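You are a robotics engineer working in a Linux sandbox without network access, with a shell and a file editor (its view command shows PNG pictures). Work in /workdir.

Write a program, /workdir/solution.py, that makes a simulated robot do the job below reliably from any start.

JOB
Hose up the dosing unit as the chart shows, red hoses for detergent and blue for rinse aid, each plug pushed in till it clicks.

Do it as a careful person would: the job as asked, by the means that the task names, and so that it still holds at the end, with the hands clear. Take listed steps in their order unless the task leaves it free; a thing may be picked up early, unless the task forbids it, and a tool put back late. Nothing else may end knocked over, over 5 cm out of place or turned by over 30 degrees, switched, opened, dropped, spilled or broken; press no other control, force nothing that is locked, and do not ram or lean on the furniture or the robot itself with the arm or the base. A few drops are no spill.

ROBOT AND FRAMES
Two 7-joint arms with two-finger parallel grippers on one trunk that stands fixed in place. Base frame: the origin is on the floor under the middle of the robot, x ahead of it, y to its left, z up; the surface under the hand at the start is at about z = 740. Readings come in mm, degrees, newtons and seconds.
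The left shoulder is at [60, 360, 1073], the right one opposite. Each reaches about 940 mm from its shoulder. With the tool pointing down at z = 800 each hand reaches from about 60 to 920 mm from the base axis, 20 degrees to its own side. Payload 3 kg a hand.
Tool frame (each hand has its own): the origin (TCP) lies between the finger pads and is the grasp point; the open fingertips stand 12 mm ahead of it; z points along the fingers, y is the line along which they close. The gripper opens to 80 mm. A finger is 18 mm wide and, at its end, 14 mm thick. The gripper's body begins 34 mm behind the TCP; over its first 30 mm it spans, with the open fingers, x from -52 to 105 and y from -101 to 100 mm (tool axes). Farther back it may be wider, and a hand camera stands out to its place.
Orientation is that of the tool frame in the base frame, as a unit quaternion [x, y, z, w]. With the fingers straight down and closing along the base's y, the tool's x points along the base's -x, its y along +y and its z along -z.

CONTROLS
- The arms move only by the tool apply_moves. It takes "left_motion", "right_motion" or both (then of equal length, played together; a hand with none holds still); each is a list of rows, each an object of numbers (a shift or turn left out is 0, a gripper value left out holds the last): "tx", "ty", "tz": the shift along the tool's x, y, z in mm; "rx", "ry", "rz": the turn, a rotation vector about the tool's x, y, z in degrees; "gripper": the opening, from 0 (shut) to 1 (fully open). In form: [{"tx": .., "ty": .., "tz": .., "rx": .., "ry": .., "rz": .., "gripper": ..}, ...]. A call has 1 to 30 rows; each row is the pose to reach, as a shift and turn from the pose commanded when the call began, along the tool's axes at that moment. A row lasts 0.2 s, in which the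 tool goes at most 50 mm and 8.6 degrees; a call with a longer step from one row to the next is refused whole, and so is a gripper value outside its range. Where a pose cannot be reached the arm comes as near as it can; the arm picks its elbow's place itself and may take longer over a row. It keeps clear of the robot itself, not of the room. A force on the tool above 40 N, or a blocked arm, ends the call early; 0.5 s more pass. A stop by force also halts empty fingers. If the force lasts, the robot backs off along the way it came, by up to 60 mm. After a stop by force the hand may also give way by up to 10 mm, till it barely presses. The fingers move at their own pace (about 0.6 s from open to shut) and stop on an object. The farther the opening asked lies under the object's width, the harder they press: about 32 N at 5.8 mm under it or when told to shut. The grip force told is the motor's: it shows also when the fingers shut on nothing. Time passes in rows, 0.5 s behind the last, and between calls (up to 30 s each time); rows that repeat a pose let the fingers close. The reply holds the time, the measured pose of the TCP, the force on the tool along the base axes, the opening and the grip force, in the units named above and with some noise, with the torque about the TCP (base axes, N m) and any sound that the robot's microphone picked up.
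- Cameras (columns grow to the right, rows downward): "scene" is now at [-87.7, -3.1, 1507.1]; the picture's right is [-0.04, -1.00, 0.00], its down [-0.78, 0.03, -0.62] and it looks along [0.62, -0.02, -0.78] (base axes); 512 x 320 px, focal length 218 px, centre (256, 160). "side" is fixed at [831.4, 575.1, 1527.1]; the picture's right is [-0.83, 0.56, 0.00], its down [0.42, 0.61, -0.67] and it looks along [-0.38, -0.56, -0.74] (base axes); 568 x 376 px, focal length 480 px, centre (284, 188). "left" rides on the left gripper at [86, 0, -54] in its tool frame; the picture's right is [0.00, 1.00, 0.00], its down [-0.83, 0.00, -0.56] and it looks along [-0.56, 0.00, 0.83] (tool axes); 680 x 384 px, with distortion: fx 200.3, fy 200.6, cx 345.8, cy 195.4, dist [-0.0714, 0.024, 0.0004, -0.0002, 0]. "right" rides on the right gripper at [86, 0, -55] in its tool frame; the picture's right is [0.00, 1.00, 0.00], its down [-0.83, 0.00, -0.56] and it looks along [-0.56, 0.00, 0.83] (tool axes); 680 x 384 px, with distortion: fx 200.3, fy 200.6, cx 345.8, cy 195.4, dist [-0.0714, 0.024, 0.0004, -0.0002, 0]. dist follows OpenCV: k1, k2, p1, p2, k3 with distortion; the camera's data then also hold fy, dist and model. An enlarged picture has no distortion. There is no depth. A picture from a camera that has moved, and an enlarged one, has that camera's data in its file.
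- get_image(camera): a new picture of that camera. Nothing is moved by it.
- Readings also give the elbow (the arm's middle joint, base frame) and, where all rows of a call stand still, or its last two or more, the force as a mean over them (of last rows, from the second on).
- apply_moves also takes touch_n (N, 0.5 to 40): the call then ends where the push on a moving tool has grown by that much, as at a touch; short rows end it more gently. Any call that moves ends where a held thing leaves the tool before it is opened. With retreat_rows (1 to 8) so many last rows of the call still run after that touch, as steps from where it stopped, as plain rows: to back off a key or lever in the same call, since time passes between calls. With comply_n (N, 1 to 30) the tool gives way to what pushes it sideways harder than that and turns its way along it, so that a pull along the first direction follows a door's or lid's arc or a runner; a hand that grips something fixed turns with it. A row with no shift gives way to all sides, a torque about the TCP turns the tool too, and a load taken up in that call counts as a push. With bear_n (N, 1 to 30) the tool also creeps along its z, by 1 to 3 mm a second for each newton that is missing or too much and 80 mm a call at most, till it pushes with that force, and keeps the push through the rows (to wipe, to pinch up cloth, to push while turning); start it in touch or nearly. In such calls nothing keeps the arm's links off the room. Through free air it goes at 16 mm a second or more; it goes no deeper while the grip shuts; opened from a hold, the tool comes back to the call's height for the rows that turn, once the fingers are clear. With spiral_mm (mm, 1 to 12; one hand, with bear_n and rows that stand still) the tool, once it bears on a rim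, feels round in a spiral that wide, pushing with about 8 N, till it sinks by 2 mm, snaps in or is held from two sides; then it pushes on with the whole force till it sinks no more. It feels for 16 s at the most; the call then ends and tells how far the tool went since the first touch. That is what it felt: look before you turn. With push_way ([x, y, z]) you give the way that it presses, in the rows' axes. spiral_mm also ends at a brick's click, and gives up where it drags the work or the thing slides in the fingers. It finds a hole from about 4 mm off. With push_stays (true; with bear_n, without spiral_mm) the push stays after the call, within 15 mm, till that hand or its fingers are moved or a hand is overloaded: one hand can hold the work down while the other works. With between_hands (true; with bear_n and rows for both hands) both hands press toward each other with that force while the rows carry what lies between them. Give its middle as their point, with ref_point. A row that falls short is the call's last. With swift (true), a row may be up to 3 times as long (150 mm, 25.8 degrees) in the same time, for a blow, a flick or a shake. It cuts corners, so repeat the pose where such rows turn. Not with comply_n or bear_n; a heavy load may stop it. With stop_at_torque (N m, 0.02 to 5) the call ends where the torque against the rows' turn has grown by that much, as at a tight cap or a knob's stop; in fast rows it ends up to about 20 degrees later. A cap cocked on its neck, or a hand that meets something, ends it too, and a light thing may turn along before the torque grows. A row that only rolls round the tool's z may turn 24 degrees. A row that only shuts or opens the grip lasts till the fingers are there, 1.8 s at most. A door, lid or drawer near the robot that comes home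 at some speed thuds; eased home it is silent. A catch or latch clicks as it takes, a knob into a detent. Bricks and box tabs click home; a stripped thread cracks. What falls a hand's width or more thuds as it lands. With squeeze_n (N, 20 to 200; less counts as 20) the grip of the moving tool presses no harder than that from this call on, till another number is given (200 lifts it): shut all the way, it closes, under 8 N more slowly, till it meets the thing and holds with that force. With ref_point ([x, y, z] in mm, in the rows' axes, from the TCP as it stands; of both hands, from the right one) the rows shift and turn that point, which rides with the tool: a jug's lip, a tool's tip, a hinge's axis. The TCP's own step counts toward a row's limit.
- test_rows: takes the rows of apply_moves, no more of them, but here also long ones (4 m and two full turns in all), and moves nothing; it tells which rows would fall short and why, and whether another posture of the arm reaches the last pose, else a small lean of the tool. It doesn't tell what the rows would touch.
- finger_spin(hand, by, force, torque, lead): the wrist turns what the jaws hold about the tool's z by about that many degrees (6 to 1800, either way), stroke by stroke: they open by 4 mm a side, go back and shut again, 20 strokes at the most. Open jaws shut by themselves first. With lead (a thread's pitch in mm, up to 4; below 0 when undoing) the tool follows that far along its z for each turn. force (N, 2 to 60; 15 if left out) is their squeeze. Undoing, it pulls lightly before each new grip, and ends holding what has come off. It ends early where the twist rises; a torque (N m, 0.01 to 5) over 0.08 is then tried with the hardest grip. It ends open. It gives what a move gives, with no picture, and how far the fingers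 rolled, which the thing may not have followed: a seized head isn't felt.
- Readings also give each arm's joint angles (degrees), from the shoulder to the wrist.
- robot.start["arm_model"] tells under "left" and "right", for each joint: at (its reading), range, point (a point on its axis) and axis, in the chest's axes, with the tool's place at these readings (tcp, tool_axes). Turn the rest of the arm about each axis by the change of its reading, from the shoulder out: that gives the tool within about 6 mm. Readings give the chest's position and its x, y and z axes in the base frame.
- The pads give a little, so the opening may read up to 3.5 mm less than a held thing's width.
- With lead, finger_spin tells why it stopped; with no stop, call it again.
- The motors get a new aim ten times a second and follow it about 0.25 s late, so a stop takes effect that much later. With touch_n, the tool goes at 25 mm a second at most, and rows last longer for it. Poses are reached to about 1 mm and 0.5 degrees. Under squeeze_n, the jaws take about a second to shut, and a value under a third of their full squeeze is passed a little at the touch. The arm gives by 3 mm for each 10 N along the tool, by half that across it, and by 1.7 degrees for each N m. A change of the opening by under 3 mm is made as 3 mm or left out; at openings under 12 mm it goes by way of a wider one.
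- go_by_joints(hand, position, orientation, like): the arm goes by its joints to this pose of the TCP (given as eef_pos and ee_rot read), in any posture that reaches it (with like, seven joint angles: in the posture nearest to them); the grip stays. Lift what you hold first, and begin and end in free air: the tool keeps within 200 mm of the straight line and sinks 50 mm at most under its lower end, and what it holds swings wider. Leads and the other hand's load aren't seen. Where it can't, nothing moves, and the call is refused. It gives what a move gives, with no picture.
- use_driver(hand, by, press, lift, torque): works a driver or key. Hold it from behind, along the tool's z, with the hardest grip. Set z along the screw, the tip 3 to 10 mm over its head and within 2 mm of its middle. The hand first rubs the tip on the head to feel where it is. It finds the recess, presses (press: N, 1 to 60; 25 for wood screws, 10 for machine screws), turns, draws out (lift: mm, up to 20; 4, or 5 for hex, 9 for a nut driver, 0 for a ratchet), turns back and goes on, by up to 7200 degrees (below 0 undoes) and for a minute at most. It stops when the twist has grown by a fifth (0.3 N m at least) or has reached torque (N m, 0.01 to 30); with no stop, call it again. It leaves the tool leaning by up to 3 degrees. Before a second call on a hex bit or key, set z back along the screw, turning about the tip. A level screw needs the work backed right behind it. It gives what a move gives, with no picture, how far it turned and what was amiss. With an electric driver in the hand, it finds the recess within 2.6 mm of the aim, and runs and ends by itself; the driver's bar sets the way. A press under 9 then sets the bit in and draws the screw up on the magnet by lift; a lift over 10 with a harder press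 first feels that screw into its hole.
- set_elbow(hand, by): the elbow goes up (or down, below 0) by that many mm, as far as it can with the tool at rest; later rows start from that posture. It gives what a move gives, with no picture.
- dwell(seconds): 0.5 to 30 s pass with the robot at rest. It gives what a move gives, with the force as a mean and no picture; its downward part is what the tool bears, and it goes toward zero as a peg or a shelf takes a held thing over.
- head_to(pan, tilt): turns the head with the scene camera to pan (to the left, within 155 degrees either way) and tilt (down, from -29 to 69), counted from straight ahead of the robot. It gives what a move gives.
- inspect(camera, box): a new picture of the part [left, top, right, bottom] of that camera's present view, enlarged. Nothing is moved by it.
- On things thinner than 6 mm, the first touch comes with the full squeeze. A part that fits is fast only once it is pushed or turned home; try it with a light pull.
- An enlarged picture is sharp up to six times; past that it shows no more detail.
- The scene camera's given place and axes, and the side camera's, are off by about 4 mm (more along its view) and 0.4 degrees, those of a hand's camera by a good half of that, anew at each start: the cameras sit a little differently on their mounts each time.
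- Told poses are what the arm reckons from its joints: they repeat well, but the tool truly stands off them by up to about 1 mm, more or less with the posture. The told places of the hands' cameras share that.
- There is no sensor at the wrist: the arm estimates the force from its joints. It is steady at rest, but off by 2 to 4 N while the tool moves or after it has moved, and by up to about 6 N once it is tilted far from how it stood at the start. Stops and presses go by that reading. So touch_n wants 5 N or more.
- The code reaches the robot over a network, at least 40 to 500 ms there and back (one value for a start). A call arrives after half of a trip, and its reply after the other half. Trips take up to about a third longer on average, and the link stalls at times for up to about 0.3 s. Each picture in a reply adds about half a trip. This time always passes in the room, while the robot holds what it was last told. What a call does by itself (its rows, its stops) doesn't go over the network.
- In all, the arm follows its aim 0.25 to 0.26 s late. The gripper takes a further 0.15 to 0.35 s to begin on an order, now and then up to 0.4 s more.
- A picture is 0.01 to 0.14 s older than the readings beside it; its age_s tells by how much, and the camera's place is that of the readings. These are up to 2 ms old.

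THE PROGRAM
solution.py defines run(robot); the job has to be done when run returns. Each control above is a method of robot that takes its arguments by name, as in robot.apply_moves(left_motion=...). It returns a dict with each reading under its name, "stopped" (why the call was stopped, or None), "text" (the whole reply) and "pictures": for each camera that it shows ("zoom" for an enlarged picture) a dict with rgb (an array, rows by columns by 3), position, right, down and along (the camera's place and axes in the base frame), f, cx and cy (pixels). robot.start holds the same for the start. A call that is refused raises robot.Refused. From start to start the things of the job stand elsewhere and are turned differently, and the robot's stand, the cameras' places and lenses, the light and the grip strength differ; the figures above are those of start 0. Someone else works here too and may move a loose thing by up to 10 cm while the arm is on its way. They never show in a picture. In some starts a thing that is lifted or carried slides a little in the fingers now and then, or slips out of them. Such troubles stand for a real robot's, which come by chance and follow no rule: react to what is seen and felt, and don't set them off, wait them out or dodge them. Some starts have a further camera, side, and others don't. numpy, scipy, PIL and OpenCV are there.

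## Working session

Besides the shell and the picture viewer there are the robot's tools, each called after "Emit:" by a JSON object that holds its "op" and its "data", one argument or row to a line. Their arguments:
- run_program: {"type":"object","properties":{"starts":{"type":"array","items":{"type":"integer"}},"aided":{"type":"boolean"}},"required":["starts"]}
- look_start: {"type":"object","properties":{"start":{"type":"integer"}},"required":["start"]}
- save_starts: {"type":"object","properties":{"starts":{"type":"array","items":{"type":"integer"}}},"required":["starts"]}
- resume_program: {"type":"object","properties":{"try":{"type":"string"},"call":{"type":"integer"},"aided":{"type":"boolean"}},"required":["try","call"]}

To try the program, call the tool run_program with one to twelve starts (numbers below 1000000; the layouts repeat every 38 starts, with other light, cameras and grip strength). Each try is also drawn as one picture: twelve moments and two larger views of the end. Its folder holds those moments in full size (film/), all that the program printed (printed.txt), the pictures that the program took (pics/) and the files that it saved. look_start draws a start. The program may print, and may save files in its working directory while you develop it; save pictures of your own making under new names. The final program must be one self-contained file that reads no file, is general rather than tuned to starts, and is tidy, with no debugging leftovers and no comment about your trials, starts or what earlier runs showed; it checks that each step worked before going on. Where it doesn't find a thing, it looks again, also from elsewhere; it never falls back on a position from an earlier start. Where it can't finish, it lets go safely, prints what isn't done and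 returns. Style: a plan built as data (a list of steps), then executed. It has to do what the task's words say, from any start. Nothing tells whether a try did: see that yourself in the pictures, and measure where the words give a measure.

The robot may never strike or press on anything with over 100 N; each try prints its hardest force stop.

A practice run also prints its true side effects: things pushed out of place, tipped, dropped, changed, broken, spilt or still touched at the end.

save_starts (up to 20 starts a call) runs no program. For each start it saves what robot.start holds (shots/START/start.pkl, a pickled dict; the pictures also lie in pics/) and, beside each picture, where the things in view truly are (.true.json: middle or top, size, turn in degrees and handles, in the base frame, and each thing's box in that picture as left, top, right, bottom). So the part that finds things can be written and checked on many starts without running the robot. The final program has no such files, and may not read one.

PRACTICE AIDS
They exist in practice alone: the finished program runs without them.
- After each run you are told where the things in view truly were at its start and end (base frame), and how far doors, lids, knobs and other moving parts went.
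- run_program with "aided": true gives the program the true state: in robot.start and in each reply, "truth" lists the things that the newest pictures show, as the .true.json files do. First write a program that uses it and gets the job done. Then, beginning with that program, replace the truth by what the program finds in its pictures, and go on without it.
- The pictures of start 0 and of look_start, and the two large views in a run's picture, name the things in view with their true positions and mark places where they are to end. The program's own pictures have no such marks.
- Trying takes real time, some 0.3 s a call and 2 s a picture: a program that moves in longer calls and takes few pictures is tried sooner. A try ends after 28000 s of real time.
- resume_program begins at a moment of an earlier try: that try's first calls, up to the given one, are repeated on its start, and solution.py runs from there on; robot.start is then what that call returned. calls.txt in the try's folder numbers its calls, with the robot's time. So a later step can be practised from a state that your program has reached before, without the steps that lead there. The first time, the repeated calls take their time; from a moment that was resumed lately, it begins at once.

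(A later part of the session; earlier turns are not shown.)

View /workdir/view/a.png

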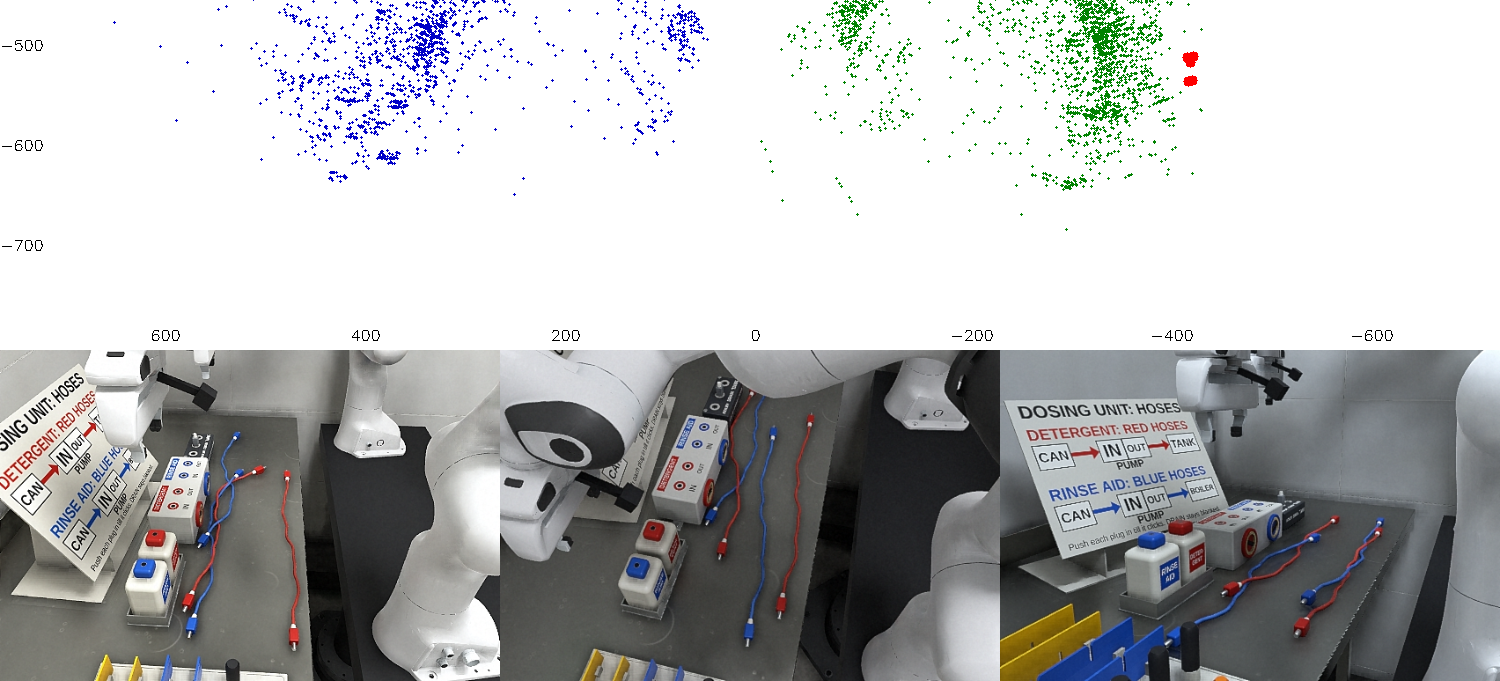

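```bash
cd /workdir && wc -l src/*.py && cat src/10_arm.py src/20_see.py
```

```text
  105 src/10_arm.py
   53 src/20_see.py
  123 src/30_unit.py
  206 src/40_hose.py
   77 src/45_grasp.py
  128 src/47_table.py
  132 src/50_rig.py
  307 src/60_job.py
 1131 total
import collections
import functools
import itertools
import math

import cv2
import numpy as np
from scipy import ndimage
from scipy.optimize import least_squares
from scipy.spatial import cKDTree
from scipy.spatial.transform import Rotation

HANDS = ("left", "right")
SIDE = {"left": 1, "right": -1}
OTHER = {"left": "right", "right": "left"}
TABLE = 740.0


def vec(*values):
    return np.array(values, float)


X, Y, Z = np.eye(3)


def unit(v):
    return v / np.linalg.norm(v)


def heading(degrees):
    return vec(math.cos(math.radians(degrees)), math.sin(math.radians(degrees)), 0)


def turn(axis, degrees):
    return Rotation.from_rotvec(unit(axis) * degrees, degrees=True).as_matrix()


def grip_frame(tip, up, slant):
    """Tool axes on a plug that points along `tip`; the fingers lean towards the tip by `slant`."""
    up = unit(up - tip * (up @ tip))
    s, c = math.sin(math.radians(slant)), math.cos(math.radians(slant))
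    z, x = tip * s - up * c, tip * c + up * s
    return np.column_stack([x, np.cross(z, x), z])


DOWN = grip_frame(-X, Z, 0)


class Arm:
    """Kinematics of one arm, for many postures at once."""

    def __init__(self, start, hand):
        model = start["arm_model"][hand]
        chest, axes = np.array(start["chest position"]), np.array(start["chest axes"])
        self.home = np.array(model["at"], float)
        self.low, self.high = np.array(model["range"], float).T
        self.points = np.array(model["point"]) @ axes + chest
        self.axes = np.array([unit(a) for a in np.array(model["axis"]) @ axes])
        self.tcp = np.array(model["tcp"]) @ axes + chest
        self.tool = (np.array(model["tool_axes"]) @ axes).T
        self.skew = np.array([np.cross(a, -np.eye(3)) for a in self.axes])

    def wrist(self, place, rot):
        """About where the wrist is at a pose, counted from the shoulder."""
        return place - 210 * rot[:, 2] - self.points[0]

    def unfolded(self, place, rot):
        """The pose, moved ahead as far as it takes to keep the elbow from folding to its limit."""
        ahead, *aside = self.wrist(place, rot)
        return place + max(0, math.sqrt(max(0, 340 ** 2 - math.hypot(*aside) ** 2)) - ahead) * X, rot

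    def forward(self, q):
        """TCP, tool axes, joint points and joint axes for each row of q."""
        angle = np.radians(np.atleast_2d(q) - self.home)
        rot, shift = np.tile(np.eye(3), (len(angle), 1, 1)), np.zeros((len(angle), 3))
        points, axes = [], []
        for i, k in enumerate(self.skew):
            a = angle[:, i, None, None]
            points.append(rot @ self.points[i] + shift)
            axes.append(rot @ self.axes[i])
            rot = rot @ (np.eye(3) + np.sin(a) * k + (1 - np.cos(a)) * (k @ k))
            shift = points[-1] - rot @ self.points[i]
        return rot @ self.tcp + shift, rot @ self.tool, np.stack(points, 1), np.stack(axes, 1)

    def jacobian(self, q):
        tcp, rot, points, axes = self.forward(q)
        return tcp, rot, np.concatenate([np.cross(axes, tcp[:, None] - points) / 300, axes], 2).transpose(0, 2, 1)

    def inverse(self, place, rot, seeds, rounds=40):
        """Postures near the seeds that reach the pose (rot None: the place alone), and which of them do."""
        q = np.array(seeds, float).reshape(-1, 7)
        for _ in range(rounds):
            tcp, now, jac = self.jacobian(q)
            error = (place - tcp) / 300
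            if rot is None:
                jac = jac[:, :3]
            else:
                error = np.hstack([error, Rotation.from_matrix(rot @ now.transpose(0, 2, 1)).as_rotvec()])
            damped = jac @ jac.transpose(0, 2, 1) + 1e-3 * np.eye(error.shape[1])
            step = (jac.transpose(0, 2, 1) @ np.linalg.solve(damped, error[..., None]))[..., 0]
            step *= 0.5 / np.maximum(0.5, np.abs(step).max(1, keepdims=True))
            q = np.clip(q + np.degrees(step), self.low + 4, self.high - 4)
        return q, np.abs(error).max(1) < 2e-3


class View:
    """An enlarged picture from a hand camera, white-balanced, with that camera's pose."""

    def __init__(self, picture, hand, tool):
        self.hand, self.tool = hand, tool
        self.told = np.array(picture["position"], float), np.array([picture[k] for k in ("right", "down", "along")])
        self.place, self.axes = self.told
        self.focal, self.centre = picture["f"], vec(picture["cx"], picture["cy"])
        self.rgb = picture["rgb"].astype(np.float32)
        grey = self.rgb[::3, ::3].reshape(-1, 3)
        top = grey.max(1)
        grey = grey[(np.ptp(grey, axis=1) < 0.3 * top) & (top > 40) & (top < 240)]
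        if len(grey) > 200:
            self.rgb /= np.median(grey / grey.mean(1, keepdims=True), axis=0)

    def correct(self, mount):
        """Applies the camera's mounting error: a shift (mm) and a turn (degrees) in tool axes."""
        self.place = self.told[0] + self.tool @ mount[:3]
        self.axes = self.told[1] @ Rotation.from_rotvec(self.tool @ mount[3:], degrees=True).as_matrix().T
        return self

    def pixel(self, points):
        local = (points - self.place) @ self.axes.T
        return local[..., :2] / np.maximum(local[..., 2:], 1) * self.focal + self.centre

    def ground(self, pixel, z):
        """The point at height z that a pixel shows."""
        ray = np.append((pixel - self.centre) / self.focal, 1) @ self.axes
        return self.place + ray * (z - self.place[2]) / ray[2]

    def sample(self, grid):
        """The colours seen at a grid of points, and which of the points are in the picture."""
        uv = self.pixel(grid).astype(np.float32)
        inside = ((uv >= 0) & (uv <= vec(*self.rgb.shape[1::-1]) - 1)).all(-1)
        return cv2.remap(self.rgb, uv, None, cv2.INTER_LINEAR, borderMode=cv2.BORDER_REPLICATE), inside


def excess(rgb, colour):
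    """By how much red, or blue, outweighs the other colours in each pixel."""
    r, g, b = np.moveaxis(rgb, -1, 0)
    return r - np.maximum(g, b) if colour == "red" else b - np.maximum(r, (r + g) / 2)


def tint(rgb, colour):
    """How surely each pixel is red, or blue, from 0 to 1."""
    return np.clip((excess(rgb, colour) / (rgb.max(-1) + 20) - 0.15) / 0.25, 0, 1)


def level_grid(low, high, z, step):
    x, y = np.meshgrid(np.arange(low[0], high[0], step), np.arange(low[1], high[1], step), indexing="ij")
    return np.stack([x, y, np.full_like(x, z)], -1)
```

```bash
cd /workdir && cat src/50_rig.py
```

```text
class Trouble(Exception):
    """A move or a step did not come out as meant."""


class Rig:
    """The robot with its latest readings, and the ways to move and to look."""

    def __init__(self, robot):
        self.robot, self.readings = robot, robot.start
        self.arms = {hand: Arm(robot.start, hand) for hand in HANDS}
        self.mounts = {hand: np.zeros(6) for hand in HANDS}
        self.lenses = {hand: self.lens(hand, robot.start["pictures"][hand]) for hand in HANDS}
        self.wall = -560.0
        self.random = np.random.default_rng(0)

    def lens(self, hand, picture):
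        place, rot = self.pose(hand)
        axes = np.array([picture[k] for k in ("right", "down", "along")]) @ rot
        return (np.array(picture["position"]) - place) @ rot, axes, picture["f"], vec(picture["cx"], picture["cy"])

    def pose(self, hand):
        return vec(*self.readings[hand + "_eef_pos"]), Rotation.from_quat(self.readings[hand + "_ee_rot"]).as_matrix()

    def joints(self, hand):
        return vec(*self.readings[hand + "_joint angles"])

    def gap(self, hand):
        return self.readings[hand + "_finger_gap"]

    def call(self, control, **arguments):
        reply = getattr(self.robot, control)(**arguments)
        if "left_eef_pos" in reply:
            self.readings = reply
        return reply

    def look(self, hand, box):
        picture = self.call("inspect", camera=hand, box=[int(v) for v in box])["pictures"]["zoom"]
        return View(picture, hand, self.pose(hand)[1]).correct(self.mounts[hand])

    def look_at(self, hand, point, radius):
        """An enlarged picture of what lies within about `radius` of a point."""
        (place, rot), (offset, axes, focal, centre) = self.pose(hand), self.lenses[hand]
        local = axes @ ((point - place) @ rot - offset)
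        half = np.clip(focal * radius / local[2], 32, 190) * vec(680 / 384, 1)
        middle = np.clip(local[:2] / local[2] * focal + centre, half, vec(680, 384) - half)
        return self.look(hand, [*(middle - half), *(middle + half)])

    def grip(self, hand, opening):
        return self.call("apply_moves", **{hand + "_motion": [{"gripper": min(1, opening / 80)}] * 2})

    def glide(self, goals, step=30, opening=None, exact=True, **options):
        """Moves each given hand in a straight line to its pose; with options, a stop is the caller's to read."""
        for _ in range(4):
            ways = {}
            for hand, (place, rot) in goals.items():
                now, axes = self.pose(hand)
                ways[hand] = np.append((place - now) @ axes, Rotation.from_matrix(axes.T @ rot).as_rotvec(degrees=True))
            count = max(1, *(math.ceil(max(np.linalg.norm(w[:3]) / step, np.linalg.norm(w[3:]) / 7)) for w in ways.values()))
            extra = {} if opening is None else {"gripper": opening / 80}
            rows = {hand + "_motion": [dict(zip(("tx", "ty", "tz", "rx", "ry", "rz"), (way * i / count).tolist()), **extra)
                                       for i in range(1, min(count, 30) + 1)] for hand, way in ways.items()}
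            reply = self.call("apply_moves", **rows, **options)
            if options:
                return reply
            if reply["stopped"]:
                raise Trouble(reply["stopped"])
            if all(self.has_reached(hand, *goal) for hand, goal in goals.items()) or (not exact and count <= 30):
                return reply
        raise Trouble("an arm fell short of its pose")

    def has_reached(self, hand, place, rot):
        now, axes = self.pose(hand)
        return np.linalg.norm(now - place) < 4 and Rotation.from_matrix(axes.T @ rot).magnitude() < math.radians(2.5)

    def strain(self, hand, q):
        """How bad each posture is: near a joint's limit, the wall, the table, the trunk or a singularity."""
        arm = self.arms[hand]
        points = arm.forward(q)[2]
        elbow, wrist = points[:, 3], points[:, 5]
        margin = np.minimum(q - arm.low, arm.high - q)
        slack = np.linalg.svd(arm.jacobian(q)[2], compute_uv=False)[:, -1]
        return (4 * np.exp(-margin / vec(10, 10, 10, 3, 10, 10, 10)).sum(1) + 3 * np.exp(-slack / 0.08)
                + np.exp((self.wall + 185 - elbow[:, 1]) / 15) + np.exp((self.wall + 165 - wrist[:, 1]) / 15)
                + np.exp((1200 - elbow[:, 2]) / 60) + np.exp((90 - SIDE[hand] * elbow[:, 1]) / 50)
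                + np.linalg.norm(q - vec(10, 10, 0, 135, 0, 55, 0), axis=1) / 200)

    def posture(self, hand, place, rot, tries=120):
        """The least strained posture for a pose, and its strain; None if there is none."""
        arm = self.arms[hand]
        q, reached = arm.inverse(place, rot, arm.home + self.random.normal(size=(tries, 7)) * [40, 30, 40, 20, 90, 30, 90])
        if not reached.any():
            return None, math.inf
        strain = self.strain(hand, q[reached])
        return q[reached][strain.argmin()], strain.min()

    def route(self, hand, goal, spread):
        """Postures on the way to a goal posture that keep the TCP on the straight line at the least strain."""
        arm, start = self.arms[hand], self.joints(hand)
        ends = arm.forward(np.array([start, goal]))[0]
        legs = math.ceil(max(np.abs(goal - start).max() / 45, np.linalg.norm(ends[1] - ends[0]) / 250, 0.1))
        paths, costs = start[None, None], np.zeros(1)
        for share in np.arange(1, legs + 1) / legs:
            layer = goal[None]
            if share < 1:
                seeds = start + (goal - start) * share + self.random.normal(size=(150, 7)) * spread * self.random.random((150, 1))
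                layer, reached = arm.inverse(ends[0] + (ends[1] - ends[0]) * share, None, seeds, 15)
                layer = layer[reached] if reached.any() else layer
            total = costs[:, None] + ((layer[None] - paths[:, -1, None]) ** 2).sum(2) / 2000 + self.strain(hand, layer)
            paths, costs = np.concatenate([paths[total.argmin(0)], layer[:, None]], 1), total.min(0)
        return paths[0, 1:]

    def swing(self, hand, place, rot, like=None):
        """Takes a hand through free air to a pose by the joints, in a good posture or one like the given."""
        arm = self.arms[hand]
        for spread in (15, 25, 35):
            goal = self.posture(hand, place, rot)[0] if like is None else arm.inverse(place, rot, like)[0][0]
            if goal is None:
                raise Trouble("a pose is out of reach")
            try:
                for q in self.route(hand, goal, spread):
                    tcp, axes = arm.forward(q)[:2]
                    reply = self.call("go_by_joints", hand=hand, position=tcp[0].tolist(), like=q.tolist(),
                                      orientation=Rotation.from_matrix(axes[0]).as_quat().tolist())
                    if reply["stopped"]:
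                        raise Trouble(reply["stopped"])
                break
            except self.robot.Refused:
                continue
        if not self.has_reached(hand, place, rot):
            self.glide({hand: (place, rot)}, exact=False)
```

```bash
cd /workdir && cat src/60_job.py
```

```text
# Each step joins two sockets with a hose. An end is (hand, socket, the way the hand faces in degrees from straight
# ahead); the outer socket comes first. A step waits for the sockets from which its plug would bar the hand.
PLAN = [
    dict(colour="red", waits_for=[], ends=[("left", "detergent CAN", -35), ("right", "detergent IN", -10)]),
    dict(colour="blue", waits_for=[], ends=[("right", "BOILER", 25), ("left", "rinse OUT", 5)]),
    dict(colour="blue", waits_for=["detergent CAN"], ends=[("left", "rinse CAN", -38), ("right", "rinse IN", -10)]),
    dict(colour="red", waits_for=["BOILER"], ends=[("right", "TANK", 35), ("left", "detergent OUT", 5)]),
]
TABLE_BOX = [134, 8, 557, 247]
SEATED = 12.7
PARKING = {"left": 520, "right": -400}
TURNS = 36


def upright(hand):
    return grip_frame(SIDE[hand] * Y, Z, 0)


class Job:
    """Works through the plan, looking at the table anew before each hose."""

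    def __init__(self, robot):
        self.rig, self.held, self.tried = Rig(robot), {}, []
        self.dosing = self.table = self.hose = self.move = None
        self.fruitless = 0

    def table_poses(self, place_of, yaw):
        rot = turn(Z, yaw) @ turn(Y, 15 - abs(yaw) / 4) @ DOWN
        return {hand: (place_of(205 * SIDE[hand] - 25 - 1.6 * yaw), rot) for hand in HANDS}

    def locate_unit(self):
        """Finds the dosing unit, then measures it and the cameras' mounts from three sides."""
        rig = self.rig
        for ahead, left in ((500, -15), (420, -15), (560, 60), (500, -80)):
            rig.glide(self.table_poses(lambda y: vec(ahead, left + y, 1080), 0), exact=False)
            guess = find_unit([rig.look(hand, TABLE_BOX) for hand in HANDS])
            if guess is None:
                continue
            views = []
            for yaw in (-50, 50, 0):
                rig.glide(self.table_poses(lambda y: guess.at(-90, y, 1080), yaw), exact=False)
                views += [rig.look_at(hand, guess.poses[part][0], 120)
                          for hand, part in (("left", "cans"), ("left", "pump"), ("right", "pump"), ("right", "block"))]
            if fit := calibrate(views, guess):
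                self.dosing, rig.mounts = fit
                rig.wall = self.dosing.at(0, WALL, 0)[1]
                return
        raise Trouble("the dosing unit was not found")

    def survey(self, yaw):
        """Looks at the table with both hands' cameras, and makes out the hoses and how they cross."""
        poses = self.table_poses(lambda y: self.dosing.at(-90, y, 1080), yaw)
        for hand in HANDS:
            self.rig.swing(hand, *poses[hand])
        views = [self.rig.look(hand, TABLE_BOX) for hand in HANDS]
        scene = Scene(views, self.dosing, self.dosing.at(-345, -600, 0), self.dosing.at(20, 450, 0), 1.5)
        hoses = scene.find_hoses()
        crossings = [self.crossing(scene, pair, point) for pair in itertools.combinations(hoses, 2) for point in meetings(*pair)]
        self.table = Table(scene, hoses, crossings, self.rig.arms, [step["colour"] for step in self.next_steps()], self.tried)

    def crossing(self, scene, pair, point):
        """Which of two hoses lies on top at a point; two of one colour take a closer look."""
        views = scene.views
        if pair[0].colour == pair[1].colour:
            views = [self.rig.look_at(scene.nearest_view(point).hand, point, 50)]
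        close = Scene(views, self.dosing, point - 45, point + 45, 0.6)
        return Crossing(*sorted(pair, key=lambda hose: close.dimming(hose, point)), point)

    def look_closely(self, hand, grasp):
        """The grasp, corrected by a picture from close above."""
        view = self.rig.look_at(hand, grasp.target, 60)
        scene = Scene([view], self.dosing, grasp.target - 60, grasp.target + 60, 0.7)
        if grasp.width == PLUG_WIDTH:
            for plug in scene.plugs:
                if plug.colour == grasp.colour and np.linalg.norm(plug.centre - grasp.target) < 15 and plug.tip @ grasp.tip > 0.9:
                    return grasp.moved(plug.centre, plug.tip)
        else:
            points = scene.grid[scene.tints[grasp.colour] > 0.5]
            points = points[np.linalg.norm(points - grasp.target, axis=1) < 12]
            if len(points) > 80:
                return grasp.moved(points.mean(0), grasp.tip)
        raise Trouble("the hose no longer lies where it was seen")

    def park(self, hand):
        self.rig.swing(hand, *self.rig.arms[hand].unfolded(self.dosing.at(-170, PARKING[hand], 1080), turn(Z, -45 * SIDE[hand]) @ DOWN))

    def drift(self, hand, place, rot, **options):
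        """Moves a hand straight through free air, as near to a pose as the arm can easily go."""
        self.rig.glide({hand: self.rig.arms[hand].unfolded(place, rot)}, exact=False, **options)

    def come_down(self, hand, grasp):
        """Sets the fingers down as the grasp, or the rake, asks after a close look; gives it as corrected."""
        rig = self.rig
        self.tried.append(grasp.target)
        rig.swing(hand, *rig.arms[hand].unfolded(grasp.place + 170 * Z, grasp.rot), rig.posture(hand, grasp.place, grasp.rot)[0])
        self.drift(hand, grasp.place + 70 * Z, grasp.rot, opening=80)
        grasp = self.look_closely(hand, grasp)
        self.drift(hand, grasp.place + 60 * Z, grasp.rot, step=3, opening=grasp.opening)
        rig.glide({hand: (grasp.place + 22 * Z, grasp.rot)}, step=20)
        for _ in range(2):
            rig.glide({hand: (grasp.place, grasp.rot)}, step=3, touch_n=7)
            if rig.pose(hand)[0][2] < grasp.place[2] + grasp.leeway:
                return grasp
            rig.glide({hand: (rig.pose(hand)[0] + 5 * Z, grasp.rot)})
        raise Trouble("a finger came down on something")

    def take(self, hand, grasp):
        grasp = self.come_down(hand, grasp)
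        self.rig.grip(hand, 0)
        if not grasp.width - 3.5 < self.rig.gap(hand) < grasp.width + 1.5:
            raise Trouble("the fingers did not shut on the hose as they should")
        self.held[hand] = grasp

    def lift(self, hand):
        """Takes a hand up off the table or a socket, and away from the unit."""
        place, rot = self.rig.pose(hand)
        front = self.dosing.at(-130, 0, 0)[0]
        if place[2] < 920:
            self.rig.glide({hand: (place + 25 * Z, rot)}, step=15, exact=False)
            self.drift(hand, place + 55 * Z, rot)
        if place[0] > front:
            self.drift(hand, vec(front, place[1], max(self.rig.pose(hand)[0][2], TABLE + 90)), rot)

    def let_go(self, hand, way, opening):
        """Opens the fingers a little, draws the hand back and opens them fully."""
        self.held.pop(hand, None)
        self.rig.grip(hand, opening)
        place, rot = self.rig.pose(hand)
        self.rig.glide({hand: (place + 30 * way, rot)}, step=15, exact=False)
        self.drift(hand, place + 100 * way, rot)
        self.rig.grip(hand, 80)

    def set_down(self, ends):
        """Lowers the held ends onto the table in the given grasps, and lets go."""
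        self.rig.glide({hand: (end.place + 25 * Z, end.rot) for hand, end in ends.items()})
        for hand, end in ends.items():
            self.rig.glide({hand: (end.place + Z, end.rot)}, step=5, touch_n=7)
        for hand, end in ends.items():
            self.let_go(hand, Z, end.opening)

    def rake_out(self, hand, rake):
        """Draws a hose away from the unit with the shut fingertips."""
        rake = self.come_down(hand, rake)
        self.rig.glide({hand: (rake.place - 70 * X, rake.rot)}, step=8)
        self.rig.glide({hand: (rake.place - 60 * X + 120 * Z, rake.rot)}, step=20, exact=False)

    def hang(self, hand, end):
        """Lifts the held end till the hose hangs free, and lets the hose down straight along a lane."""
        rig, length = self.rig, SPAN - end.beyond

        def waypoint(back, up):
            rot = turn(X, -SIDE[hand] * 45 * max(0, back - 0.35)) @ end.rot
            return rig.arms[hand].unfolded(end.place + length * (up * Z - back * end.tip), rot)

        rig.swing(hand, *waypoint(0.25, 0.45))
        rig.swing(hand, *waypoint(1.0, 1.0))
        rig.call("dwell", seconds=5)
        rig.glide({hand: waypoint(0.8, 0.85)}, exact=False)
        rig.swing(hand, *waypoint(0.35, 0.4))
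        self.set_down({hand: end})

    def swing_over(self, hand, end, pivot):
        """Lifts the held end off whatever it lies on, as far as the pivot, and lays it down in a new direction."""
        length, front = np.linalg.norm(end.target - pivot), self.dosing.at(-130, 0, 0)[0]
        for way, out, up in ((unit(self.held[hand].target - pivot), 0.6, 0.7), (end.tip, 0.6, 0.7), (end.tip, 0.87, 0.4)):
            place = pivot + length * out * way + max(length * up, 70) * Z
            self.rig.swing(hand, *self.rig.arms[hand].unfolded(np.minimum(place, (front, np.inf, np.inf)), end.rot))
        self.set_down({hand: end})

    def put_down(self):
        """Lays down what the hands hold: as the present move has it, or else along the best lane."""
        hand, *others = sorted(self.held, reverse=True)
        if self.move:
            end, pivot = self.held[hand].moved(self.move.end.target, self.move.end.tip), self.move.pivot
            return self.hang(hand, end) if pivot is None else self.swing_over(hand, end, pivot)
        _, spot, tail = min(self.table.lanes(hand, self.hose), key=lambda lane: lane[0])
        way = unit(spot - tail)
        if not others:
            return self.hang(hand, self.held[hand].moved(spot, way))
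        for hand in HANDS:
            self.rig.swing(hand, *self.carrying_pose(hand, (spot + tail) / 2))
        self.set_down({"right": self.held["right"].moved(spot - 8 * way, way), "left": self.held["left"].moved(tail + 8 * way, -way)})

    def rearrange(self, move):
        """Makes one of the table's moves, which lays a hose better for mounting."""
        self.hose, self.move = move.hose, move
        self.park(OTHER[move.hand])
        if move.end is None:
            return self.rake_out(move.hand, move.grasp)
        self.take(move.hand, move.grasp)
        self.lift(move.hand)
        self.put_down()

    def carrying_pose(self, hand, middle):
        """The pose in which a hand holds its plug while the hose hangs slack between both hands."""
        return vec(max(self.dosing.at(-190, 0, 0)[0], 400), middle[1] + 170 * SIDE[hand], 980), upright(hand)

    def seat(self, hand, name, facing):
        """The pose of a hand that holds a plug home in a socket, the level way it faces, and the arm's posture there."""
        way = heading(facing + self.dosing.poses["pump"][1])
        place, rot = self.dosing.socket(name) - ABOVE * way + (SEATED + BEHIND) * Z, grip_frame(-Z, -way, SLANT)
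        return place, rot, way, self.rig.posture(hand, place, rot)[0]

    def plug_in(self, hand, name, facing):
        """Pushes the held plug into a socket till it clicks, and lets go of it."""
        rig, (seat, rot, way, posture) = self.rig, self.seat(hand, name, facing)
        rig.swing(hand, seat - 70 * way + 100 * Z, rot, posture)
        for offset in (0, 4.5, -4.5):
            rig.glide({hand: (seat + offset * way + 50 * Z, rot)})
            rig.glide({hand: (seat + offset * way + 19 * Z, rot)}, step=15)
            reply = rig.call("apply_moves", **{hand + "_motion": [{}] * 3}, bear_n=30, spiral_mm=5, push_way=(rot.T @ -Z).tolist())
            if "snap" in reply["text"]:
                self.dosing.plugged.add(name)
                self.let_go(hand, -rot[:, 2], 25)
                return self.park(hand)
        raise Trouble(f"the plug did not click into {name}")

    def unplug(self, colour, hand, name, facing):
        """Takes a plug out of its socket again, so that its hose can be laid out anew."""
        rig, (seat, rot, way, posture) = self.rig, self.seat(hand, name, facing)
        rig.swing(hand, seat - 90 * rot[:, 2], rot, posture)
        rig.glide({hand: (seat - 45 * rot[:, 2], rot)}, step=15, opening=34)
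        rig.glide({hand: (seat, rot)}, step=5, touch_n=10)
        rig.grip(hand, 0)
        if abs(rig.gap(hand) - PLUG_WIDTH + 1) > 2.5:
            self.let_go(hand, -rot[:, 2], 34)
            raise Trouble(f"the plug in {name} could not be taken")
        self.held[hand] = mounting_grasp(Plug(colour, 0, 0, 0))
        rig.glide({hand: (seat + 25 * Z, rot)}, step=2)
        self.dosing.plugged.remove(name)
        rig.glide({hand: (seat + 50 * Z, rot)})
        rig.glide({hand: (seat - 70 * way + 100 * Z, rot)}, exact=False)

    def connect(self, step, hose):
        """Takes a hose by both plugs and pushes them into the step's sockets."""
        rig, self.hose, self.move = self.rig, hose, None
        self.park("right")
        for hand, plug in zip(HANDS, sorted(hose.plugs, key=lambda plug: -plug.centre[1])):
            self.take(hand, mounting_grasp(plug))
        self.tried.clear()
        for rise in (25, 45):
            poses = {hand: (rig.pose(hand)[0] + rise * vec(0, -0.2 * SIDE[hand], 1), rig.pose(hand)[1]) for hand in HANDS}
            rig.glide({hand: rig.arms[hand].unfolded(*pose) if rise > 25 else pose for hand, pose in poses.items()}, exact=False)
        first, socket, _ = step["ends"][0]
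        rig.glide({hand: self.carrying_pose(hand, self.dosing.socket(socket) - 90 * SIDE[first] * Y) for hand in HANDS}, exact=False)
        for end in step["ends"]:
            self.plug_in(*end)

    def advance(self):
        """Does the most useful next thing: connects a hose, or lays one ready for that."""
        self.survey((0, -30, 30)[self.fruitless % 3])
        table, moves = self.table, list(self.table.moves())
        fetches = [move for move in moves if len(move.hose.plugs) < 2 and move.end and move.pivot is None and not table.tries(move.grasp.target)]
        for step, hose in itertools.product(self.next_steps(), table.hoses):
            if hose.colour == step["colour"] and table.is_ready(hose) and not fetches:
                return self.connect(step, hose)
        if not moves:
            self.fruitless += 1
            raise Trouble("no hose can be taken")
        self.rearrange(min(fetches or moves, key=lambda move: move.cost + 0.4 * table.tries(move.grasp.target) + self.rig.random.random() * len(self.tried) / 20))

    def recover(self):
        """After trouble: takes a half-mounted hose off again, puts down what the hands hold, and leaves them clear."""
        rig = self.rig
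        rig.call("dwell", seconds=1)
        for hand in HANDS:
            if hand not in self.held or rig.gap(hand) < 2:
                self.held.pop(hand, None)
                rig.grip(hand, max(rig.gap(hand), 29))
            self.lift(hand)
        for hand in HANDS:
            if hand not in self.held:
                rig.grip(hand, 80)
                self.park(hand)
        for step in self.open_steps():
            for hand, name, facing in step["ends"]:
                if name in self.dosing.plugged and hand not in self.held:
                    if OTHER[hand] in self.held:
                        rig.swing(OTHER[hand], *self.carrying_pose(OTHER[hand], self.dosing.socket(name) - 90 * SIDE[hand] * Y))
                    self.move = None
                    self.unplug(step["colour"], hand, name, facing)
        if self.held:
            self.put_down()

    def open_steps(self):
        return [step for step in PLAN if any(name not in self.dosing.plugged for _, name, _ in step["ends"])]

    def next_steps(self):
        return [step for step in self.open_steps() if self.dosing.plugged.issuperset(step["waits_for"])]


def run(robot):
    job = Job(robot)
    job.locate_unit()
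    troubled = False
    for _ in range(TURNS):
        try:
            if troubled:
                job.recover()
            troubled = False
            if job.open_steps():
                job.advance()
        except (Trouble, robot.Refused) as trouble:
            print("Trouble:", str(trouble)[:70])
            troubled = True
    job.survey(0)
    print("open", len(job.open_steps()))
```

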